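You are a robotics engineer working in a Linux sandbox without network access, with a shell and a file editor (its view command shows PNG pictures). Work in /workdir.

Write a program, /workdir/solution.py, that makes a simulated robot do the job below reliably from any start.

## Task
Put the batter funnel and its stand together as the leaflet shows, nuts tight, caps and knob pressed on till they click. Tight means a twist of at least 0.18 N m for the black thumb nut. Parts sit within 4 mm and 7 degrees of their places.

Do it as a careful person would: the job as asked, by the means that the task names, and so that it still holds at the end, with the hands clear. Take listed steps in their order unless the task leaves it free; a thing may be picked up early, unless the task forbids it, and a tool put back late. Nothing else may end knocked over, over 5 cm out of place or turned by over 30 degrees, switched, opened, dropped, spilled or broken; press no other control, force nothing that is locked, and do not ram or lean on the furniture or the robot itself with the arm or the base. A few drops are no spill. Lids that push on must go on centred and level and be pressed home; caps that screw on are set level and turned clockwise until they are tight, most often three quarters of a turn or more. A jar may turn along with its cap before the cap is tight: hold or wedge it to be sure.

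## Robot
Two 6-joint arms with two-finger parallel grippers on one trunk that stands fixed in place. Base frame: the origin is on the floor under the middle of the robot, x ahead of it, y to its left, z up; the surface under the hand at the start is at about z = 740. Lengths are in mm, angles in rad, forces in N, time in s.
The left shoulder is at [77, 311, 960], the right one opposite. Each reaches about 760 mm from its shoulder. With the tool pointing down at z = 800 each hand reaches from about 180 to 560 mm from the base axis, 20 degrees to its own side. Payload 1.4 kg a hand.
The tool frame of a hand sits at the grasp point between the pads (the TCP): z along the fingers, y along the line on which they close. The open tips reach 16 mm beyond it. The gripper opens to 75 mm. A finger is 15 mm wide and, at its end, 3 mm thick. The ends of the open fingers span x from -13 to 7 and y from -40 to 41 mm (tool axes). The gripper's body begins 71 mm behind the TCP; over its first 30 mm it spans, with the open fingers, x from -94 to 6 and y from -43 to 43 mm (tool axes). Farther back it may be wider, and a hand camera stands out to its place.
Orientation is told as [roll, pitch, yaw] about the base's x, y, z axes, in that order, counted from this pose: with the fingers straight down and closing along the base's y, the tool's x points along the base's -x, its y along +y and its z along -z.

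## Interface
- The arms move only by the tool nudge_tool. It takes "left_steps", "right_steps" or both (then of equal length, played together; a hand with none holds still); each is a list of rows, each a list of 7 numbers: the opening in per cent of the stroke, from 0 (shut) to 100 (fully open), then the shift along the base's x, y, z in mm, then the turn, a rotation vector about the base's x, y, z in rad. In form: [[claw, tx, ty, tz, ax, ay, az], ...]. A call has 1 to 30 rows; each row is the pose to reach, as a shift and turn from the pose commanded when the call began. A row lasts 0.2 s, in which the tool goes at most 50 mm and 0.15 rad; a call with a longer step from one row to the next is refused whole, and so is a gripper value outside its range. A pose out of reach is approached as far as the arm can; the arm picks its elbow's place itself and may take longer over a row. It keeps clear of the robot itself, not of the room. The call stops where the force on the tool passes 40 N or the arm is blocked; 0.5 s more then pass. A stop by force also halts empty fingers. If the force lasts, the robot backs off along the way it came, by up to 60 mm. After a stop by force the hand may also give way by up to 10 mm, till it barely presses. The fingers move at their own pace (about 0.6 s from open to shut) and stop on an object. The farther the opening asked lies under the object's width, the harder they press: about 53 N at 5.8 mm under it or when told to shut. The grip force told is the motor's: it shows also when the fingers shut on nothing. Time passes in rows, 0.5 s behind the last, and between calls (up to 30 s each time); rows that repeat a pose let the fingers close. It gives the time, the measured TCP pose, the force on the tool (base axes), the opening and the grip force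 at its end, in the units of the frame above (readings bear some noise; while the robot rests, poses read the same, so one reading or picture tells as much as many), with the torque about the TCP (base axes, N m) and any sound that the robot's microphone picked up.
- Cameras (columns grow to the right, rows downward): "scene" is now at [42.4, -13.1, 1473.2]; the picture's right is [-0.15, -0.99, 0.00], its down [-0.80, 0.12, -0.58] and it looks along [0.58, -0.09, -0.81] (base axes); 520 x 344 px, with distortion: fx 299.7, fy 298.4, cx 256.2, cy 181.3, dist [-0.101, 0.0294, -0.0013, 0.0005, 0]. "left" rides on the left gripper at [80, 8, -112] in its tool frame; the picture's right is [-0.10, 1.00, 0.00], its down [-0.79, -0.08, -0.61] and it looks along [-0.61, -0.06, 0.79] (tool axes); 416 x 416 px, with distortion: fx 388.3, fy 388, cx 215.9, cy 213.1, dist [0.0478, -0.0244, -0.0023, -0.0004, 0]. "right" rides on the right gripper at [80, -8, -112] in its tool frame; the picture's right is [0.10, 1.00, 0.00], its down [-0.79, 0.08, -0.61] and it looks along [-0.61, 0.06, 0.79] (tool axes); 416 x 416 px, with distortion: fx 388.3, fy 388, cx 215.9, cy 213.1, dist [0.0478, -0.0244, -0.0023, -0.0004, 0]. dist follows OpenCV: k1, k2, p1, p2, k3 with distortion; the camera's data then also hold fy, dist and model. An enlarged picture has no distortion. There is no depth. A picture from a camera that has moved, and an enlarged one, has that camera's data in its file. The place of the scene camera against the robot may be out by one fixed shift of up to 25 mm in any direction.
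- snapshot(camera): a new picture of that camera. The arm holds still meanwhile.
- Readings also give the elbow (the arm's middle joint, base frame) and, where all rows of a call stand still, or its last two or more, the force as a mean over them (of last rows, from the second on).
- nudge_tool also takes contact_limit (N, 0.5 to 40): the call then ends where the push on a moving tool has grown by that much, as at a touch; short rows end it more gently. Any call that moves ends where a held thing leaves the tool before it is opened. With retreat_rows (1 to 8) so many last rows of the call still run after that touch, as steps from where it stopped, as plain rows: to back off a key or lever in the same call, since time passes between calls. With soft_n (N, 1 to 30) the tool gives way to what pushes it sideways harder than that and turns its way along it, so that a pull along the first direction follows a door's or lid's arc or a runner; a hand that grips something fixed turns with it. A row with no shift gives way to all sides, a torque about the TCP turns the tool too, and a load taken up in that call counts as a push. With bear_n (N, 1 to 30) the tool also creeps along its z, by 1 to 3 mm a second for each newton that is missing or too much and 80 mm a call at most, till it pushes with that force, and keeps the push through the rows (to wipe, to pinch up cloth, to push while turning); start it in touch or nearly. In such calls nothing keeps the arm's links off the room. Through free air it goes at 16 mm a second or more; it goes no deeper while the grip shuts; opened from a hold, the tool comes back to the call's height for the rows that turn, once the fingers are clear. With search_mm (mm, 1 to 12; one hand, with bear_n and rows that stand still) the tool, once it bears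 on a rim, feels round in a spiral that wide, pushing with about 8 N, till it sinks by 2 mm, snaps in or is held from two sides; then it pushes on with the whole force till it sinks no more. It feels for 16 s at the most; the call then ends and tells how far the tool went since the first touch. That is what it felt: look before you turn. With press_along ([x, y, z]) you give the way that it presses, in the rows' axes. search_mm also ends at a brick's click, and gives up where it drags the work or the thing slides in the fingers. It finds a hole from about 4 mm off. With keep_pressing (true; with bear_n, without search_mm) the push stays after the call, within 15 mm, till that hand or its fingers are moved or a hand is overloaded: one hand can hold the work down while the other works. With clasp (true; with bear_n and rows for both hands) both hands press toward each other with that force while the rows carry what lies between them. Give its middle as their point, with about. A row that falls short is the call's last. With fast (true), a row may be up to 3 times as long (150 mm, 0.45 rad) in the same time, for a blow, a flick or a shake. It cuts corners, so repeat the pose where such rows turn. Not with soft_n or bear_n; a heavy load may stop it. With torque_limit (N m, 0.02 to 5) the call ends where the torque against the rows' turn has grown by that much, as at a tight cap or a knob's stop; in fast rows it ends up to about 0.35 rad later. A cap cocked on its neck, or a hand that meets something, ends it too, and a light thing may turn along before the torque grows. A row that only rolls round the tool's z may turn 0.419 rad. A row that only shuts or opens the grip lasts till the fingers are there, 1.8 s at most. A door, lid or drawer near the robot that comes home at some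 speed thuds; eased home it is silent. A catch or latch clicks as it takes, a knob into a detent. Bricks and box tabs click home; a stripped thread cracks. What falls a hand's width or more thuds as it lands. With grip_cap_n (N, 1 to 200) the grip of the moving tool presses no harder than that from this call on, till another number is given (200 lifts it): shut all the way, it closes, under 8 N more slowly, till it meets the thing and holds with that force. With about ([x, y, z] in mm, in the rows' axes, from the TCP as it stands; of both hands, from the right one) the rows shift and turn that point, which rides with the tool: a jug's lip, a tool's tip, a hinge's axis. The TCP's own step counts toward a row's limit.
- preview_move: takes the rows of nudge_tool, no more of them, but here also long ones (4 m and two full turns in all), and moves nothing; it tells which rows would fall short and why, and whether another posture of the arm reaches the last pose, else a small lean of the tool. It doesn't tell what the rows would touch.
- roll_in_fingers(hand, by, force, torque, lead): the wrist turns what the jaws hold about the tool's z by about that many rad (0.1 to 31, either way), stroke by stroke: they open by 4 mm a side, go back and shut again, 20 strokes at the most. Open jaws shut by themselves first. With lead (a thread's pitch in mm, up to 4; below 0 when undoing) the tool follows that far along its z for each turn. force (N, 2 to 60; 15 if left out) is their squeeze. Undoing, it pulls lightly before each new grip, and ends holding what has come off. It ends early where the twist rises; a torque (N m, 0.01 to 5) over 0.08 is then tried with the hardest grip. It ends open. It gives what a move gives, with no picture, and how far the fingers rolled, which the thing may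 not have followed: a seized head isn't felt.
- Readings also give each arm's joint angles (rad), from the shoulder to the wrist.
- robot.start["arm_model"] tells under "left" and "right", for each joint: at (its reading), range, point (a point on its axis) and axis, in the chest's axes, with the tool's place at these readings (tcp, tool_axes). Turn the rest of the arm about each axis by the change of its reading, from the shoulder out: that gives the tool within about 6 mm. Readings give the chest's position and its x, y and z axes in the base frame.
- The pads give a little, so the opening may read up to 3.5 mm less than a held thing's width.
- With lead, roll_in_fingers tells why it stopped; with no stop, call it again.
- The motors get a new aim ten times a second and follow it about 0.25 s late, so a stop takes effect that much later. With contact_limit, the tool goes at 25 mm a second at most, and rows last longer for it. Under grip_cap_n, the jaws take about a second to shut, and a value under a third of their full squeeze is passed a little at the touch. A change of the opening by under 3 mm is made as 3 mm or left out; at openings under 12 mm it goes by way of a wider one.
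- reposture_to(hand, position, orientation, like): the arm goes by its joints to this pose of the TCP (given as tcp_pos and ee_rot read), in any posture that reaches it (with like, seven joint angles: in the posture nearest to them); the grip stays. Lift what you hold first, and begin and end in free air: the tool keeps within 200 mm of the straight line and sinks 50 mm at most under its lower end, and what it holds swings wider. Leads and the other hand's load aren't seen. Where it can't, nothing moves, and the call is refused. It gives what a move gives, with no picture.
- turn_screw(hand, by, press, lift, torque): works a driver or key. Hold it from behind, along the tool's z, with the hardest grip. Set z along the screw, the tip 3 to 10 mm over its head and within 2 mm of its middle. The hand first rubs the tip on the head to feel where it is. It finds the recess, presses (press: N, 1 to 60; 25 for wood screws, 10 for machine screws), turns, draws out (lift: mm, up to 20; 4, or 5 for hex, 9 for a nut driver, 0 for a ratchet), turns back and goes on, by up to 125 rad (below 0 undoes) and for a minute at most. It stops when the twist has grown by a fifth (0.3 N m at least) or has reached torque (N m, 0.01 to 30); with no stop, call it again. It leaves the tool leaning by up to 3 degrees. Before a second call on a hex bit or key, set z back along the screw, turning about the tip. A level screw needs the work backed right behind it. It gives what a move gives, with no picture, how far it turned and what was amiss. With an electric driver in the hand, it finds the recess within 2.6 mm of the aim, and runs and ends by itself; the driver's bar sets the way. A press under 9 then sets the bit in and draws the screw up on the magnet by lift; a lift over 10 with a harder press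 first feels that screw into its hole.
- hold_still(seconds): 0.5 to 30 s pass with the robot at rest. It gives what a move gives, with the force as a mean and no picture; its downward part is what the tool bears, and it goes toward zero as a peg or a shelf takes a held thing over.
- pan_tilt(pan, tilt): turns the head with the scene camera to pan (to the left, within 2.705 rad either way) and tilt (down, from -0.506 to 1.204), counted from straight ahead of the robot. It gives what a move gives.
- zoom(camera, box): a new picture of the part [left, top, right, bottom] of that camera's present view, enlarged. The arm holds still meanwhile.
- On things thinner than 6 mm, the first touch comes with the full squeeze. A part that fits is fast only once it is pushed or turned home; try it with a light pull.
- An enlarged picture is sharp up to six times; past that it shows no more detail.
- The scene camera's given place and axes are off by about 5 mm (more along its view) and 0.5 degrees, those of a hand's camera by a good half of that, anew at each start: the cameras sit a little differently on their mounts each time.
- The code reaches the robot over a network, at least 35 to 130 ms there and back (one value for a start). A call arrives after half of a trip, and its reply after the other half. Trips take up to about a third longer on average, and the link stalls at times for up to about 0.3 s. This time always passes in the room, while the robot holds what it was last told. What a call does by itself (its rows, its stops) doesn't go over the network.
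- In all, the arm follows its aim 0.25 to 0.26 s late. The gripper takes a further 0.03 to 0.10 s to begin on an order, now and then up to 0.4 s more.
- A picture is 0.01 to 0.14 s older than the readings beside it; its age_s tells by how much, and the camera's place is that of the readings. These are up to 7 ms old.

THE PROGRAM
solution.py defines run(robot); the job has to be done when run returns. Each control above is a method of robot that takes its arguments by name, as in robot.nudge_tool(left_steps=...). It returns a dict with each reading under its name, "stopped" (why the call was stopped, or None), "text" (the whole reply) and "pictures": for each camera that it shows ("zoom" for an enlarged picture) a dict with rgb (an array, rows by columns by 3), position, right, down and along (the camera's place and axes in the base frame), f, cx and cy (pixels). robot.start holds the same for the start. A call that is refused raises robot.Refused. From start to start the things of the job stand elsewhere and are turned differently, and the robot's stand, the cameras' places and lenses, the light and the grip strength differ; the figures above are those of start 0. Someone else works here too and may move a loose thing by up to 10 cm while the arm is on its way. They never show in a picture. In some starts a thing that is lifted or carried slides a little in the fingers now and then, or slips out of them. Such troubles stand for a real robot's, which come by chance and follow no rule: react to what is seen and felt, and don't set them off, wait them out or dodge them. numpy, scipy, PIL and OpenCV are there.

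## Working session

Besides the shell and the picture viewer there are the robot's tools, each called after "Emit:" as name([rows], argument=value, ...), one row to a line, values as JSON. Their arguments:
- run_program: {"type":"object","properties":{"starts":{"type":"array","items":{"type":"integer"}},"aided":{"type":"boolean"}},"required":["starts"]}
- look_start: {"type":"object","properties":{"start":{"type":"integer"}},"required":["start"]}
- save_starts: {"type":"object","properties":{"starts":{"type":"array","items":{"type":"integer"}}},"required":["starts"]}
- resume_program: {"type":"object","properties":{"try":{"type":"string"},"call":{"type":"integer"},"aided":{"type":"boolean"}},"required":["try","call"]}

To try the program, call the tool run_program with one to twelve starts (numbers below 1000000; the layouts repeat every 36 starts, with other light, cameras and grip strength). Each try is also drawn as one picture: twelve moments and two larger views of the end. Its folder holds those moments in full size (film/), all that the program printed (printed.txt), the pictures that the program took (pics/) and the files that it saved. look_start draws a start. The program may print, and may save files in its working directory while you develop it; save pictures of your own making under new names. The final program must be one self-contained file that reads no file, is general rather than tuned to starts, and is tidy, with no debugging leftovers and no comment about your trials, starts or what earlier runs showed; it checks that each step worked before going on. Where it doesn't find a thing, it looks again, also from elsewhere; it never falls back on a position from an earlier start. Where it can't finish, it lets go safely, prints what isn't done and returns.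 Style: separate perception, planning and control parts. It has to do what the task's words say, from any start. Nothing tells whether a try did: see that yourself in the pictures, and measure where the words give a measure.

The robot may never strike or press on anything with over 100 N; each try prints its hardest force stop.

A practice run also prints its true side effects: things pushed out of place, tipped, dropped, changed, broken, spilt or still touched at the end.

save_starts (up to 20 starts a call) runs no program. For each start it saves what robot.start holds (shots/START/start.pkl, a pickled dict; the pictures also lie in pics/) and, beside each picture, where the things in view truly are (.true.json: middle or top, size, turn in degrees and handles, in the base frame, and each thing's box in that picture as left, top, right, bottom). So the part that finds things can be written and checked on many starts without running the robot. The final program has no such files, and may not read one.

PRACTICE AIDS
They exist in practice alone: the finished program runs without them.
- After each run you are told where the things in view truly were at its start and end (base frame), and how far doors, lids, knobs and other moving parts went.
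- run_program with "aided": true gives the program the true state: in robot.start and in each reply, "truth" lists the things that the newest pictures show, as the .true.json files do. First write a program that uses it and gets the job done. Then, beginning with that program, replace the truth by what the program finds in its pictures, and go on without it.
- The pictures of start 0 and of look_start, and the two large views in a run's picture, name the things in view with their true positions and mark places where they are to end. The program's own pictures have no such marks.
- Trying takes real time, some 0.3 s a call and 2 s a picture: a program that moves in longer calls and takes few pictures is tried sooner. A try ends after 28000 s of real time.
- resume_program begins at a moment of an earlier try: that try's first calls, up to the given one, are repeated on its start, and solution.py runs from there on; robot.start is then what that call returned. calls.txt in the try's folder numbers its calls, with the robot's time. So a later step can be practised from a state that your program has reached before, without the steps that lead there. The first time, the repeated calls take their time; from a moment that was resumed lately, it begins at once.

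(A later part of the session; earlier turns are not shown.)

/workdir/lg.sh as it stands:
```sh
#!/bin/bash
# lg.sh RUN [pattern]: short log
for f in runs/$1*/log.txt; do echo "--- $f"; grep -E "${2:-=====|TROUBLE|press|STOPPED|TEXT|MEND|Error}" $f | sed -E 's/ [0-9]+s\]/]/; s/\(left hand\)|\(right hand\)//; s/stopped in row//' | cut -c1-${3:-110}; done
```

Emit:
run_program(starts=[30,31,32,33,34,35,54,55,57,63,64,65])

```text
start 30: the program ran to its end; ended at 879 s after 826 calls; force stops 0; side effects: none; picture: runs/051_start30/film.png
truly, at the start (base frame, mm): stand leg middle [560.0, 347.0, 828.0], turned -90.0 degrees; stand leg middle [560.0, 289.0, 828.0], turned -90.0 degrees; drip cup middle [557.0, 211.0, 763.0], turned 7.0 degrees; narrow nozzle middle [491.0, -124.0, 763.0], turned 49.0 degrees; wide nozzle middle [242.0, -273.0, 749.0], turned -116.0 degrees; carrier ring middle [413.0, 330.0, 785.0], turned -90.0 degrees; steel batter funnel middle [505.0, -290.0, 815.0], turned -90.0 degrees; valve rod middle [550.0, -135.0, 832.0], turned -90.0 degrees; valve spring middle [420.0, -153.0, 765.0], turned 131.0 degrees; valve bridge middle [330.0, -406.0, 753.0], turned 147.0 degrees; leg cap middle [282.0, 307.0, 759.0], turned -127.0 degrees; leg cap middle [308.0, 230.0, 759.0], turned 78.0 degrees; leg cap middle [362.0, 193.0, 759.0], turned -89.0 degrees; black thumb nut middle [320.0, -250.0, 759.0], turned -90.0 degrees; black thumb nut middle [424.0, -284.0, 759.0], turned 1.0 degrees; valve knob middle [247.0, 54.0, 753.0], turned -102.0 degrees
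truly, at the end (base frame, mm): stand leg middle [499.0, 392.0, 828.0], turned -92.0 degrees; stand leg middle [579.0, 178.0, 758.0], turned -22.0 degrees; stand leg middle [511.0, 20.0, 842.0], turned -120.0 degrees; drip cup middle [436.0, 20.0, 777.0], turned -22.0 degrees; wide nozzle middle [337.0, -4.0, 777.0], turned -172.0 degrees; carrier ring middle [413.0, 330.0, 785.0], turned -90.0 degrees; steel batter funnel middle [505.0, -290.0, 815.0], turned -90.0 degrees; valve rod middle [550.0, -135.0, 832.0], turned -90.0 degrees; valve spring middle [420.0, -153.0, 765.0], turned 131.0 degrees; valve bridge middle [330.0, -406.0, 753.0], turned 147.0 degrees; leg cap middle [282.0, 307.0, 759.0], turned -127.0 degrees; leg cap middle [286.0, 243.0, 759.0], turned 80.0 degrees; leg cap middle [426.0, 153.0, 759.0], turned -92.0 degrees; black thumb nut middle [424.0, -284.0, 759.0], turned 1.0 degrees; valve knob middle [305.0, 231.0, 765.0], turned -44.0 degrees; enamel foot plate middle [423.0, 20.0, 771.0], turned -90.0 degrees
left leg: stopped in row 6 (left hand): the held thing left the tool; the commanded pose is now the measured one
left leg: stopped in row 5 (left hand): the held thing left the tool; the commanded pose is now the measured one
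left leg: no hand can bring it to its place
left leg: it isn't where it was seen
left leg: no hand can bring it to its place
left leg: the fingers missed it
left leg: the fingers missed it
left leg: it isn't where it was seen
failed

start 31: the program ran to its end; ended at 1384 s after 1056 calls; force stops 0; side effects: none; picture: runs/051_start31/film.png
truly, at the start (base frame, mm): stand leg middle [560.0, 289.0, 828.0], turned -90.0 degrees; drip cup middle [446.0, 178.0, 763.0], turned -20.0 degrees; narrow nozzle middle [509.0, -157.0, 763.0], turned -92.0 degrees; wide nozzle middle [287.0, -54.0, 763.0], turned 117.0 degrees; carrier ring middle [413.0, 330.0, 785.0], turned -90.0 degrees; steel batter funnel middle [505.0, -290.0, 815.0], turned -90.0 degrees; valve rod middle [550.0, -135.0, 832.0], turned -90.0 degrees; valve spring middle [383.0, -164.0, 765.0], turned -123.0 degrees; valve bridge middle [390.0, -290.0, 765.0], turned -90.0 degrees; leg cap middle [291.0, 168.0, 759.0], turned -167.0 degrees; leg cap middle [296.0, 224.0, 759.0], turned 134.0 degrees; leg cap middle [565.0, 224.0, 759.0], turned -36.0 degrees; black thumb nut middle [320.0, -250.0, 759.0], turned -90.0 degrees; black thumb nut middle [284.0, -326.0, 759.0], turned 143.0 degrees; valve knob middle [296.0, -190.0, 763.0], turned 101.0 degrees; enamel foot plate middle [422.0, 20.0, 771.0], turned -90.0 degrees
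truly, at the end (base frame, mm): stand leg middle [381.0, 74.0, 842.0], turned -135.0 degrees; stand leg middle [381.0, -34.0, 842.0], turned -135.0 degrees; stand leg middle [511.0, 19.0, 842.0], turned -117.0 degrees; drip cup middle [435.0, 20.0, 777.0], turned -36.0 degrees; narrow nozzle middle [337.0, 44.0, 777.0], turned -119.0 degrees; wide nozzle middle [336.0, -4.0, 777.0], turned 133.0 degrees; carrier ring middle [444.0, 20.0, 925.0], turned -90.0 degrees; steel batter funnel middle [435.0, 20.0, 866.0], turned -91.0 degrees; valve rod middle [435.0, 20.0, 885.0], turned -63.0 degrees; valve bridge middle [435.0, 21.0, 925.0], turned -90.0 degrees; leg cap middle [381.0, 74.0, 916.0], turned -151.0 degrees; leg cap middle [381.0, -34.0, 916.0], turned 89.0 degrees; leg cap middle [511.0, 18.0, 916.0], turned -19.0 degrees; black thumb nut middle [436.0, 96.0, 945.0], turned -102.0 degrees; black thumb nut middle [435.0, -56.0, 945.0], turned -138.0 degrees; valve knob middle [435.0, 20.0, 965.0], turned 116.0 degrees
done

start 32: the program ran to its end; ended at 1104 s after 940 calls; force stops 0; side effects: none; picture: runs/051_start32/film.png
truly, at the start (base frame, mm): stand leg middle [510.0, 405.0, 828.0], turned -90.0 degrees; stand leg middle [510.0, 289.0, 828.0], turned -90.0 degrees; drip cup middle [496.0, 184.0, 763.0], turned 155.0 degrees; narrow nozzle middle [190.0, -102.0, 750.0], turned -139.0 degrees; wide nozzle middle [369.0, -138.0, 763.0], turned -45.0 degrees; carrier ring middle [363.0, 330.0, 785.0], turned -90.0 degrees; steel batter funnel middle [477.0, -382.0, 815.0], turned -75.0 degrees; valve rod middle [500.0, -135.0, 832.0], turned -90.0 degrees; valve bridge middle [291.0, -321.0, 760.0], turned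 6.0 degrees; leg cap middle [226.0, 137.0, 759.0], turned -107.0 degrees; leg cap middle [243.0, 332.0, 759.0], turned -34.0 degrees; leg cap middle [278.0, -108.0, 759.0], turned 177.0 degrees; black thumb nut middle [270.0, -250.0, 759.0], turned -90.0 degrees; black thumb nut middle [285.0, -404.0, 759.0], turned 34.0 degrees; valve knob middle [207.0, -122.0, 753.0], turned -87.0 degrees; enamel foot plate middle [373.0, 20.0, 771.0], turned -90.0 degrees
truly, at the end (base frame, mm): stand leg middle [461.0, 20.0, 842.0], turned -134.0 degrees; stand leg middle [331.0, -34.0, 842.0], turned -150.0 degrees; stand leg middle [331.0, 74.0, 842.0], turned -121.0 degrees; drip cup middle [386.0, 19.0, 777.0], turned 141.0 degrees; narrow nozzle middle [287.0, 44.0, 777.0], turned 78.0 degrees; wide nozzle middle [287.0, -4.0, 777.0], turned -21.0 degrees; carrier ring middle [394.0, 20.0, 925.0], turned -90.0 degrees; steel batter funnel middle [385.0, 19.0, 866.0], turned -90.0 degrees; valve rod middle [385.0, 19.0, 885.0], turned -60.0 degrees; valve bridge middle [291.0, -322.0, 760.0], turned 6.0 degrees; leg cap middle [331.0, -34.0, 916.0], turned -77.0 degrees; leg cap middle [331.0, 74.0, 916.0], turned -124.0 degrees; leg cap middle [461.0, 20.0, 916.0], turned -138.0 degrees; black thumb nut middle [270.0, -250.0, 759.0], turned -90.0 degrees; black thumb nut middle [285.0, -404.0, 759.0], turned 34.0 degrees; valve knob middle [207.0, -120.0, 753.0], turned -87.0 degrees
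spring: it isn't where it was seen
spring: it is nowhere to be seen
spring: it is nowhere to be seen
spring: it is nowhere to be seen
failed

start 33: the program ran to its end; ended at 1086 s after 938 calls; force stops 0; side effects: none; picture: runs/051_start33/film.png
truly, at the start (base frame, mm): stand leg middle [560.0, 255.0, 828.0], turned -90.0 degrees; stand leg middle [560.0, 197.0, 828.0], turned -90.0 degrees; stand leg middle [560.0, 139.0, 828.0], turned -90.0 degrees; drip cup middle [470.0, 47.0, 763.0], turned -79.0 degrees; narrow nozzle middle [376.0, -289.0, 763.0], turned 153.0 degrees; wide nozzle middle [242.0, -265.0, 750.0], turned -123.0 degrees; carrier ring middle [413.0, 180.0, 785.0], turned -90.0 degrees; steel batter funnel middle [505.0, -440.0, 815.0], turned -90.0 degrees; valve rod middle [550.0, -285.0, 832.0], turned -90.0 degrees; valve bridge middle [402.0, -423.0, 765.0], turned 103.0 degrees; leg cap middle [286.0, -190.0, 759.0], turned 17.0 degrees; leg cap middle [286.0, -290.0, 759.0], turned 83.0 degrees; black thumb nut middle [320.0, -400.0, 759.0], turned -90.0 degrees; black thumb nut middle [281.0, -546.0, 759.0], turned -21.0 degrees; valve knob middle [278.0, -82.0, 763.0], turned 113.0 degrees; enamel foot plate middle [422.0, -130.0, 771.0], turned -90.0 degrees
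truly, at the end (base frame, mm): stand leg middle [381.0, -76.0, 842.0], turned -135.0 degrees; stand leg middle [381.0, -184.0, 842.0], turned -134.0 degrees; stand leg middle [511.0, -130.0, 842.0], turned -119.0 degrees; drip cup middle [434.0, -130.0, 777.0], turned -94.0 degrees; narrow nozzle middle [337.0, -106.0, 777.0], turned -174.0 degrees; wide nozzle middle [336.0, -154.0, 777.0], turned -127.0 degrees; carrier ring middle [444.0, -130.0, 925.0], turned -90.0 degrees; steel batter funnel middle [436.0, -129.0, 866.0], turned -90.0 degrees; valve rod middle [436.0, -129.0, 885.0], turned -60.0 degrees; valve spring middle [585.0, -382.0, 765.0], turned -44.0 degrees; valve bridge middle [402.0, -423.0, 765.0], turned 103.0 degrees; leg cap middle [511.0, -130.0, 916.0], turned 31.0 degrees; leg cap middle [381.0, -76.0, 916.0], turned 68.0 degrees; leg cap middle [381.0, -184.0, 916.0], turned -155.0 degrees; black thumb nut middle [320.0, -400.0, 759.0], turned -90.0 degrees; black thumb nut middle [281.0, -546.0, 759.0], turned -21.0 degrees
spring: it isn't where it was seen
spring: it is nowhere to be seen
spring: it is nowhere to be seen
spring: it is nowhere to be seen
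failed

start 34: the program ran to its end; ended at 878 s after 835 calls; force stops 0; side effects: none; picture: runs/051_start34/film.png
truly, at the start (base frame, mm): stand leg middle [560.0, 305.0, 828.0], turned -90.0 degrees; stand leg middle [560.0, 247.0, 828.0], turned -90.0 degrees; stand leg middle [560.0, 189.0, 828.0], turned -90.0 degrees; drip cup middle [562.0, 88.0, 763.0], turned -156.0 degrees; narrow nozzle middle [278.0, -160.0, 763.0], turned 23.0 degrees; wide nozzle middle [279.0, -12.0, 763.0], turned 149.0 degrees; carrier ring middle [413.0, 230.0, 785.0], turned -90.0 degrees; steel batter funnel middle [505.0, -390.0, 815.0], turned -90.0 degrees; valve rod middle [550.0, -235.0, 832.0], turned -90.0 degrees; valve bridge middle [396.0, -435.0, 765.0], turned -88.0 degrees; leg cap middle [441.0, 86.0, 759.0], turned 46.0 degrees; leg cap middle [292.0, -98.0, 759.0], turned 94.0 degrees; leg cap middle [395.0, 85.0, 759.0], turned 67.0 degrees; black thumb nut middle [320.0, -350.0, 759.0], turned -90.0 degrees; black thumb nut middle [302.0, -483.0, 759.0], turned -39.0 degrees; valve knob middle [296.0, -204.0, 763.0], turned -12.0 degrees
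truly, at the end (base frame, mm): stand leg middle [511.0, -80.0, 842.0], turned -135.0 degrees; stand leg middle [381.0, -134.0, 842.0], turned -150.0 degrees; stand leg middle [381.0, -26.0, 842.0], turned -120.0 degrees; drip cup middle [435.0, -80.0, 777.0], turned -174.0 degrees; narrow nozzle middle [337.0, -56.0, 777.0], turned 23.0 degrees; wide nozzle middle [336.0, -104.0, 777.0], turned 133.0 degrees; carrier ring middle [444.0, -80.0, 925.0], turned -90.0 degrees; steel batter funnel middle [436.0, -79.0, 866.0], turned -90.0 degrees; valve rod middle [436.0, -79.0, 885.0], turned -75.0 degrees; valve spring middle [629.0, -339.0, 746.0], turned 178.0 degrees; valve bridge middle [396.0, -435.0, 765.0], turned -87.0 degrees; leg cap middle [511.0, -80.0, 916.0], turned 15.0 degrees; leg cap middle [381.0, -134.0, 916.0], turned 19.0 degrees; leg cap middle [381.0, -27.0, 916.0], turned 22.0 degrees; black thumb nut middle [320.0, -350.0, 759.0], turned -90.0 degrees; black thumb nut middle [302.0, -483.0, 759.0], turned -39.0 degrees
cap: it isn't where it was seen
spring: no hand can bring it to its place
spring: no hand can bring it to its place
spring: no hand can bring it to its place
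spring: no hand can bring it to its place
spring: no hand can bring it to its place
spring: no hand can bring it to its place
spring: no hand can bring it to its place
spring: no hand can bring it to its place
spring: no hand can bring it to its place
spring: no hand can bring it to its place
spring: no hand can bring it to its place
spring: no hand can bring it to its place
failed

start 35: the program ran to its end; ended at 1472 s after 1107 calls; force stops 0; side effects: none; picture: runs/051_start35/film.png
truly, at the start (base frame, mm): stand leg middle [510.0, 355.0, 828.0], turned -90.0 degrees; stand leg middle [510.0, 297.0, 828.0], turned -90.0 degrees; stand leg middle [510.0, 239.0, 828.0], turned -90.0 degrees; drip cup middle [508.0, 113.0, 763.0], turned 111.0 degrees; narrow nozzle middle [469.0, -233.0, 763.0], turned 141.0 degrees; wide nozzle middle [232.0, 19.0, 763.0], turned -57.0 degrees; carrier ring middle [363.0, 280.0, 785.0], turned -90.0 degrees; steel batter funnel middle [494.0, -409.0, 815.0], turned 31.0 degrees; valve rod middle [500.0, -185.0, 832.0], turned -90.0 degrees; valve spring middle [386.0, -222.0, 765.0], turned 24.0 degrees; valve bridge middle [340.0, -340.0, 765.0], turned -90.0 degrees; leg cap middle [434.0, 150.0, 759.0], turned 101.0 degrees; leg cap middle [382.0, 151.0, 759.0], turned 77.0 degrees; leg cap middle [537.0, 387.0, 759.0], turned -135.0 degrees; black thumb nut middle [270.0, -300.0, 759.0], turned -90.0 degrees; black thumb nut middle [272.0, -404.0, 759.0], turned -80.0 degrees
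truly, at the end (base frame, mm): stand leg middle [332.0, -84.0, 842.0], turned -164.0 degrees; stand leg middle [461.0, -30.0, 842.0], turned -143.0 degrees; stand leg middle [331.0, 23.0, 842.0], turned -138.0 degrees; drip cup middle [386.0, -30.0, 777.0], turned 80.0 degrees; narrow nozzle middle [287.0, -6.0, 777.0], turned -112.0 degrees; wide nozzle middle [287.0, -54.0, 777.0], turned -86.0 degrees; carrier ring middle [394.0, -30.0, 925.0], turned -90.0 degrees; steel batter funnel middle [385.0, -30.0, 866.0], turned 90.0 degrees; valve rod middle [385.0, -30.0, 885.0], turned -64.0 degrees; valve bridge middle [385.0, -30.0, 925.0], turned 90.0 degrees; leg cap middle [331.0, 23.0, 916.0], turned 55.0 degrees; leg cap middle [461.0, -29.0, 916.0], turned 53.0 degrees; leg cap middle [332.0, -84.0, 916.0], turned 126.0 degrees; black thumb nut middle [385.0, -106.0, 945.0], turned -10.0 degrees; black thumb nut middle [385.0, 46.0, 945.0], turned 13.0 degrees; valve knob middle [385.0, -31.0, 965.0], turned 32.0 degrees
done

start 54: the program ran to its end; ended at 1630 s after 1245 calls; force stops 0; side effects: none; picture: runs/051_start54/film.png
truly, at the start (base frame, mm): stand leg middle [510.0, 405.0, 828.0], turned -90.0 degrees; stand leg middle [510.0, 289.0, 828.0], turned -90.0 degrees; drip cup middle [521.0, 231.0, 763.0], turned 54.0 degrees; narrow nozzle middle [185.0, -116.0, 750.0], turned -122.0 degrees; wide nozzle middle [521.0, -194.0, 763.0], turned 1.0 degrees; carrier ring middle [363.0, 330.0, 785.0], turned -90.0 degrees; steel batter funnel middle [484.0, -341.0, 815.0], turned -66.0 degrees; valve rod middle [500.0, -135.0, 832.0], turned -90.0 degrees; valve spring middle [282.0, -133.0, 765.0], turned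 -46.0 degrees; valve bridge middle [340.0, -290.0, 765.0], turned -90.0 degrees; leg cap middle [211.0, 78.0, 749.0], turned -92.0 degrees; leg cap middle [353.0, 192.0, 759.0], turned -118.0 degrees; leg cap middle [234.0, -61.0, 759.0], turned -169.0 degrees; black thumb nut middle [270.0, -250.0, 759.0], turned -90.0 degrees; black thumb nut middle [289.0, -398.0, 759.0], turned 35.0 degrees; valve knob middle [435.0, -201.0, 763.0], turned 151.0 degrees
truly, at the end (base frame, mm): stand leg middle [332.0, -34.0, 842.0], turned -145.0 degrees; stand leg middle [331.0, 74.0, 842.0], turned -139.0 degrees; drip cup middle [385.0, 19.0, 777.0], turned 113.0 degrees; narrow nozzle middle [287.0, 44.0, 777.0], turned 53.0 degrees; wide nozzle middle [287.0, -4.0, 777.0], turned 40.0 degrees; carrier ring middle [393.0, 20.0, 925.0], turned -90.0 degrees; steel batter funnel middle [385.0, 20.0, 866.0], turned -90.0 degrees; valve rod middle [385.0, 20.0, 885.0], turned -62.0 degrees; valve spring middle [385.0, 19.0, 916.0], turned -25.0 degrees; valve bridge middle [385.0, 20.0, 925.0], turned -90.0 degrees; leg cap middle [332.0, -34.0, 916.0], turned -125.0 degrees; leg cap middle [461.0, 21.0, 916.0], turned -131.0 degrees; leg cap middle [331.0, 74.0, 916.0], turned -130.0 degrees; black thumb nut middle [384.0, 96.0, 945.0], turned -57.0 degrees; black thumb nut middle [385.0, -56.0, 945.0], turned 126.0 degrees; valve knob middle [385.0, 20.0, 965.0], turned -179.0 degrees
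done

start 55: the program ran to its end; ended at 1974 s after 1733 calls; force stops 0; side effects: none; picture: runs/051_start55/film.png
truly, at the start (base frame, mm): stand leg middle [510.0, 255.0, 828.0], turned -90.0 degrees; stand leg middle [510.0, 197.0, 828.0], turned -90.0 degrees; stand leg middle [510.0, 139.0, 828.0], turned -90.0 degrees; drip cup middle [485.0, 28.0, 763.0], turned -127.0 degrees; narrow nozzle middle [286.0, -333.0, 763.0], turned 65.0 degrees; wide nozzle middle [226.0, -403.0, 763.0], turned 34.0 degrees; carrier ring middle [363.0, 180.0, 785.0], turned -90.0 degrees; steel batter funnel middle [485.0, -469.0, 815.0], turned -72.0 degrees; valve rod middle [500.0, -285.0, 832.0], turned -90.0 degrees; valve spring middle [434.0, -336.0, 765.0], turned -141.0 degrees; valve bridge middle [340.0, -440.0, 765.0], turned -90.0 degrees; leg cap middle [313.0, 12.0, 759.0], turned -163.0 degrees; leg cap middle [242.0, -128.0, 759.0], turned 79.0 degrees; leg cap middle [569.0, 216.0, 747.0], turned -103.0 degrees; black thumb nut middle [270.0, -400.0, 759.0], turned -90.0 degrees; black thumb nut middle [292.0, -548.0, 759.0], turned 21.0 degrees
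truly, at the end (base frame, mm): stand leg middle [332.0, -184.0, 842.0], turned -141.0 degrees; stand leg middle [331.0, -76.0, 842.0], turned -129.0 degrees; stand leg middle [461.0, -130.0, 842.0], turned -120.0 degrees; drip cup middle [385.0, -129.0, 777.0], turned -173.0 degrees; narrow nozzle middle [288.0, -106.0, 777.0], turned 157.0 degrees; wide nozzle middle [287.0, -155.0, 777.0], turned 19.0 degrees; carrier ring middle [394.0, -130.0, 925.0], turned -90.0 degrees; steel batter funnel middle [385.0, -130.0, 866.0], turned -89.0 degrees; valve rod middle [385.0, -130.0, 885.0], turned -58.0 degrees; valve bridge middle [385.0, -130.0, 925.0], turned 90.0 degrees; leg cap middle [461.0, -129.0, 916.0], turned 138.0 degrees; leg cap middle [331.0, -76.0, 916.0], turned 9.0 degrees; leg cap middle [332.0, -184.0, 916.0], turned 97.0 degrees; black thumb nut middle [386.0, -206.0, 945.0], turned -12.0 degrees; black thumb nut middle [385.0, -54.0, 945.0], turned 98.0 degrees; valve knob middle [385.0, -130.0, 965.0], turned -174.0 degrees
drip cup: it doesn't go in
drip cup: it doesn't go in
drip cup: it has gone from between the fingers
drip cup: it isn't where it was seen
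drip cup: it doesn't go in
drip cup: it doesn't go in
done

start 57: the program ran to its end; ended at 761 s after 787 calls; force stops 0; side effects: dropper ring is still touched; picture: runs/051_start57/film.png
truly, at the start (base frame, mm): stand leg middle [660.0, 355.0, 828.0], turned -90.0 degrees; stand leg middle [660.0, 297.0, 828.0], turned -90.0 degrees; stand leg middle [660.0, 239.0, 828.0], turned -90.0 degrees; drip cup middle [366.0, 50.0, 760.0], turned 177.0 degrees; narrow nozzle middle [378.0, -283.0, 763.0], turned -67.0 degrees; wide nozzle middle [395.0, -179.0, 763.0], turned -82.0 degrees; carrier ring middle [513.0, 280.0, 785.0], turned -90.0 degrees; steel batter funnel middle [605.0, -340.0, 815.0], turned -90.0 degrees; valve rod middle [650.0, -185.0, 832.0], turned -90.0 degrees; valve spring middle [506.0, -210.0, 765.0], turned -142.0 degrees; valve bridge middle [490.0, -340.0, 765.0], turned -90.0 degrees; leg cap middle [394.0, 247.0, 759.0], turned -39.0 degrees; leg cap middle [433.0, 165.0, 759.0], turned -70.0 degrees; leg cap middle [391.0, 175.0, 759.0], turned 121.0 degrees; black thumb nut middle [447.0, -307.0, 759.0], turned -48.0 degrees; black thumb nut middle [385.0, -376.0, 759.0], turned -64.0 degrees
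truly, at the end (base frame, mm): stand leg middle [481.0, 23.0, 842.0], turned -115.0 degrees; stand leg middle [612.0, -32.0, 842.0], turned -118.0 degrees; stand leg middle [481.0, -85.0, 842.0], turned -139.0 degrees; drip cup middle [535.0, -30.0, 777.0], turned 148.0 degrees; narrow nozzle middle [437.0, -6.0, 777.0], turned -37.0 degrees; wide nozzle middle [436.0, -54.0, 777.0], turned -82.0 degrees; carrier ring middle [550.0, -30.0, 934.0], turned -94.0 degrees; steel batter funnel middle [605.0, -340.0, 815.0], turned -90.0 degrees; valve rod middle [650.0, -185.0, 832.0], turned -90.0 degrees; valve spring middle [506.0, -212.0, 765.0], turned -140.0 degrees; valve bridge middle [490.0, -340.0, 765.0], turned -90.0 degrees; leg cap middle [516.0, -137.0, 761.0], turned -71.0 degrees; leg cap middle [433.0, 165.0, 759.0], turned -70.0 degrees; leg cap middle [731.0, -116.0, 747.0], turned 54.0 degrees; black thumb nut middle [447.0, -307.0, 759.0], turned -48.0 degrees; valve knob middle [726.0, -303.0, 753.0], turned 85.0 degrees
cap on the far leg: it isn't where it was seen
cap on the far leg: it isn't where it was seen
cap on the far leg: it doesn't sit right
cap on the far leg: no hand has room to press on it
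cap on the far leg: it isn't where it was seen
cap on the far leg: a pose is out of reach
cap on the far leg: a pose is out of reach
cap on the far leg: it doesn't sit right
failed

start 63: the program ran to its end; ended at 1534 s after 1123 calls; force stops 0; side effects: none; picture: runs/051_start63/film.png
truly, at the start (base frame, mm): stand leg middle [610.0, 247.0, 828.0], turned -90.0 degrees; stand leg middle [610.0, 189.0, 828.0], turned -90.0 degrees; drip cup middle [338.0, 217.0, 763.0], turned 81.0 degrees; narrow nozzle middle [335.0, -189.0, 763.0], turned 53.0 degrees; wide nozzle middle [477.0, -270.0, 763.0], turned 33.0 degrees; carrier ring middle [463.0, 230.0, 785.0], turned -90.0 degrees; steel batter funnel middle [581.0, -411.0, 815.0], turned 136.0 degrees; valve rod middle [600.0, -235.0, 832.0], turned -90.0 degrees; valve spring middle [472.0, -221.0, 765.0], turned 171.0 degrees; valve bridge middle [440.0, -390.0, 765.0], turned -90.0 degrees; leg cap middle [536.0, 82.0, 759.0], turned -69.0 degrees; leg cap middle [655.0, 84.0, 749.0], turned -82.0 degrees; leg cap middle [332.0, -145.0, 759.0], turned 128.0 degrees; black thumb nut middle [370.0, -350.0, 759.0], turned -90.0 degrees; black thumb nut middle [347.0, -424.0, 759.0], turned -43.0 degrees; valve knob middle [329.0, 22.0, 763.0], turned -156.0 degrees
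truly, at the end (base frame, mm): stand leg middle [561.0, -79.0, 842.0], turned -140.0 degrees; stand leg middle [431.0, -134.0, 842.0], turned -138.0 degrees; stand leg middle [431.0, -26.0, 842.0], turned -124.0 degrees; drip cup middle [485.0, -81.0, 777.0], turned 51.0 degrees; narrow nozzle middle [387.0, -56.0, 777.0], turned 67.0 degrees; wide nozzle middle [386.0, -104.0, 777.0], turned 79.0 degrees; carrier ring middle [493.0, -80.0, 925.0], turned -90.0 degrees; steel batter funnel middle [484.0, -79.0, 866.0], turned 90.0 degrees; valve rod middle [484.0, -80.0, 885.0], turned -56.0 degrees; valve bridge middle [484.0, -79.0, 925.0], turned 90.0 degrees; leg cap middle [430.0, -26.0, 916.0], turned -43.0 degrees; leg cap middle [431.0, -134.0, 916.0], turned 50.0 degrees; leg cap middle [560.0, -79.0, 916.0], turned 119.0 degrees; black thumb nut middle [484.0, -4.0, 945.0], turned -44.0 degrees; black thumb nut middle [485.0, -156.0, 945.0], turned -11.0 degrees; valve knob middle [484.0, -80.0, 965.0], turned -173.0 degrees
done

start 64: the program ran to its end; ended at 1503 s after 1228 calls; force stops 0; side effects: none; picture: runs/051_start64/film.png
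truly, at the start (base frame, mm): stand leg middle [560.0, 355.0, 828.0], turned -90.0 degrees; stand leg middle [560.0, 297.0, 828.0], turned -90.0 degrees; stand leg middle [560.0, 239.0, 828.0], turned -90.0 degrees; drip cup middle [505.0, 140.0, 763.0], turned -90.0 degrees; narrow nozzle middle [284.0, -123.0, 763.0], turned 42.0 degrees; wide nozzle middle [438.0, -198.0, 763.0], turned -5.0 degrees; carrier ring middle [413.0, 280.0, 785.0], turned -90.0 degrees; steel batter funnel middle [530.0, -361.0, 815.0], turned -6.0 degrees; valve rod middle [550.0, -185.0, 832.0], turned -90.0 degrees; valve spring middle [259.0, -278.0, 746.0], turned 64.0 degrees; valve bridge middle [390.0, -340.0, 765.0], turned -90.0 degrees; leg cap middle [423.0, 118.0, 759.0], turned 143.0 degrees; leg cap middle [332.0, 171.0, 759.0], turned -2.0 degrees; leg cap middle [568.0, 121.0, 759.0], turned -178.0 degrees; black thumb nut middle [330.0, -310.0, 759.0], turned -19.0 degrees; black thumb nut middle [339.0, -394.0, 759.0], turned 61.0 degrees
truly, at the end (base frame, mm): stand leg middle [381.0, 24.0, 842.0], turned -147.0 degrees; stand leg middle [511.0, -30.0, 842.0], turned -135.0 degrees; stand leg middle [382.0, -84.0, 842.0], turned -122.0 degrees; drip cup middle [435.0, -31.0, 777.0], turned 169.0 degrees; narrow nozzle middle [337.0, -6.0, 777.0], turned 57.0 degrees; wide nozzle middle [337.0, -55.0, 777.0], turned 22.0 degrees; carrier ring middle [444.0, -30.0, 925.0], turned -90.0 degrees; steel batter funnel middle [435.0, -29.0, 866.0], turned 90.0 degrees; valve rod middle [435.0, -29.0, 885.0], turned -75.0 degrees; valve spring middle [435.0, -28.0, 916.0], turned 157.0 degrees; valve bridge middle [435.0, -30.0, 925.0], turned 90.0 degrees;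 leg cap middle [381.0, 24.0, 916.0], turned 61.0 degrees; leg cap middle [511.0, -30.0, 916.0], turned -96.0 degrees; leg cap middle [382.0, -85.0, 916.0], turned 136.0 degrees; black thumb nut middle [436.0, -106.0, 945.0], turned -15.0 degrees; black thumb nut middle [435.0, 46.0, 945.0], turned 137.0 degrees
drip cup: it isn't where it was seen
done

start 65: the program ran to its end; ended at 1778 s after 1379 calls; force stops 0; side effects: none; picture: runs/051_start65/film.png
truly, at the start (base frame, mm): stand leg middle [510.0, 405.0, 828.0], turned -90.0 degrees; stand leg middle [510.0, 347.0, 828.0], turned -90.0 degrees; stand leg middle [510.0, 289.0, 828.0], turned -90.0 degrees; drip cup middle [534.0, 178.0, 763.0], turned -174.0 degrees; wide nozzle middle [190.0, -281.0, 749.0], turned 131.0 degrees; carrier ring middle [363.0, 330.0, 785.0], turned -90.0 degrees; steel batter funnel middle [478.0, -387.0, 815.0], turned -153.0 degrees; valve rod middle [500.0, -135.0, 832.0], turned -90.0 degrees; valve spring middle [244.0, -84.0, 765.0], turned -10.0 degrees; valve bridge middle [340.0, -290.0, 765.0], turned -90.0 degrees; leg cap middle [234.0, 255.0, 759.0], turned 18.0 degrees; leg cap middle [192.0, 190.0, 747.0], turned 58.0 degrees; black thumb nut middle [278.0, -260.0, 759.0], turned -59.0 degrees; black thumb nut middle [243.0, -338.0, 759.0], turned 175.0 degrees; valve knob middle [333.0, -162.0, 763.0], turned 1.0 degrees; enamel foot plate middle [373.0, 20.0, 771.0], turned -90.0 degrees
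truly, at the end (base frame, mm): stand leg middle [461.0, 20.0, 842.0], turned -147.0 degrees; stand leg middle [332.0, -34.0, 842.0], turned -136.0 degrees; stand leg middle [331.0, 74.0, 842.0], turned -137.0 degrees; drip cup middle [385.0, 21.0, 777.0], turned 138.0 degrees; narrow nozzle middle [287.0, 45.0, 777.0], turned -127.0 degrees; wide nozzle middle [287.0, -4.0, 777.0], turned 158.0 degrees; carrier ring middle [393.0, 20.0, 925.0], turned -90.0 degrees; steel batter funnel middle [384.0, 21.0, 866.0], turned -90.0 degrees; valve rod middle [384.0, 21.0, 885.0], turned -61.0 degrees; valve bridge middle [384.0, 21.0, 925.0], turned -90.0 degrees; leg cap middle [331.0, 73.0, 916.0], turned 63.0 degrees; leg cap middle [332.0, -34.0, 916.0], turned 10.0 degrees; leg cap middle [461.0, 21.0, 916.0], turned -26.0 degrees; black thumb nut middle [385.0, 96.0, 945.0], turned -88.0 degrees; black thumb nut middle [385.0, -56.0, 945.0], turned -74.0 degrees; valve knob middle [384.0, 21.0, 965.0], turned 30.0 degrees
spring: it doesn't sit right
done
```

```bash
cd /workdir; ./lg.sh 051_start32 'MISSING|TROUBLE|spring|plan' 200 | tail -50
```

```text
--- runs/051_start32/log.txt
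[50] ident 31 head spring OK [ 168.6 -183.5  752. ] [ing 59 e0.60 c0.80 g0.85 m741.1] [ing 0 e0.71 c0.76 g0.77 m727.6]
[74] MISSING []
[83] plan wide nozzle right 8.73 0.0 36.0 1 True [ -15.9 -158.3  763.2] 0.0
[126] plan narrow nozzle left 32.4 18.0 29.0 1 False [-196.9 -121.5  751. ] 90.0
[157] plan narrow nozzle left 27.69 3.0 36.0 1 False [ 49.5 217.6 761.8] 113.0
[185] plan narrow nozzle left 27.86 5.0 36.0 1 False [-104.   179.9  761.6] 114.0
[196] plan narrow nozzle left 19.32 30.0 36.0 1 False [-105.9  179.4  763. ] 90.0
[225] plan narrow nozzle left 8.77 0.0 36.0 1 True [ 50.  220.  763.2] 0.0
[271] plan drip cup left 7.39 20.0 69.0 1 True [109.5 163.3 762.9] 0.0
[329] plan leg left 6.11 30.0 26 1 True [124.6 384.1 828.1] 0.0
[370] plan leg left 6.12 30.0 26 1 True [124.5 268.3 828.1] 0.0
[411] plan leg left 6.12 30.0 26 1 True [124.5 326.  828.1] 0.0
[454] plan carrier ring left 6.99 20.0 26 1 True [-21.5 309.4 785.9] 0.0
[494] plan cap left 11.36 20.0 32.0 1 True [-106.8 -128.2  758.8] 0.0
[537] plan cap left 9.62 10.0 32.0 1 True [-141.7  311.7  758.8] 0.0
[580] plan cap right 10.09 1.0 32.0 1 True [-158.7  116.7  758.8] 1.0
[621] plan funnel right 6.76 30.0 17 1 True [  91.5 -401.6  815.3] 0.0
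[662] plan valve rod right 6.15 40.0 21 1 True [ 114.3 -154.9  832.8] 0.0
[700] ===== spring
[702] look 311 head 0.00 s0.0 spring:0.00/0/0.0
[703] plan spring right 12.97 41.0 27.8 1 True [ 169.7 -183.9  752.9] 60.0
[706] ident 313 r spring OK [ 194.5 -194.1  746.8] [ing 90 e0.61 c0.87 g0.39 m4538] [ing 154 e0.65 c0.68 g0.35 m3997]
[708] look 315 head 0.00 s0.0 spring:0.00/0/0.0
[709] plan spring right 19.12 42.0 19.8 0.6 False [ 194.6 -194.1  746.9] 90.0
[713] ident 317 r spring OK [ 168.1 -185.3  752.6] [ing 0 e0.57 c0.68 g0.91 m4544] [ing 89 e0.57 c0.72 g0.97 m3809]
[715] look 319 head 0.66 s1.8 spring:0.66/67/2.2
[716] plan spring right 7.27 40.0 27.8 1 True [ 167.4 -183.4  752.6] 0.0
[718] ident 321 r spring no [ 168.  -182.8  754.1] [ing 5 e0.77 c0.32 g0.09 m5721] [ing 90 e0.60 c0.20 g-0.01 m2018]
[718] TROUBLE spring it isn't where it was seen
[742] ident 329 head spring OK [ 165.9 -183.9  754.2] [ing 9 e0.67 c0.78 g0.79 m690.6] [ing 59 e0.64 c0.79 g0.70 m618.1]
[763] ident 330 r spring no [ 167.3 -183.1  753.1] [ing 1 e0.71 c0.67 g0.60 m5366] [ing 90 e0.63 c0.42 g0.02 m2872]
[775] ident 331 r spring no [ 166.8 -182.7  753.1] [ing 1 e0.72 c0.55 g0.58 m5553] [ing 90 e0.49 c0.10 g0.18 m1902]
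[792] TROUBLE spring it is nowhere to be seen
[816] ident 339 head spring no [ 167.3 -183.2  753. ] [ing 0 e0.66 c0.66 g0.60 m554.8] [ing 60 e0.63 c0.71 g0.56 m478.7]
[837] ident 340 r spring no [ 167.  -183.1  753.1] [ing 1 e0.72 c0.65 g0.53 m5220] [ing 91 e0.64 c0.27 g0.11 m2872]
[849] ident 341 r spring no [ 167.3 -182.8  753. ] [ing 1 e0.72 c0.40 g0.43 m5148] [ing 90 e0.47 c0.14 g0.12 m1523]
[866] TROUBLE spring it is nowhere to be seen
[890] ident 349 head spring no [ 167.3 -183.2  753. ] [ing 0 e0.63 c0.66 g0.59 m534.4] [ing 60 e0.64 c0.71 g0.56 m478.8]
[911] ident 350 r spring no [ 167.1 -183.   753. ] [ing 1 e0.70 c0.62 g0.46 m5155] [ing 90 e0.59 c0.27 g0.11 m2607]
[923] ident 351 r spring no [ 167.2 -181.4  757. ] [ing 166 e0.84 c0.41 g0.30 m5849] [ing 91 e0.47 c0.19 g0.06 m1405]
[940] TROUBLE spring it is nowhere to be seen
core.Trouble: the spring can't be fitted
```

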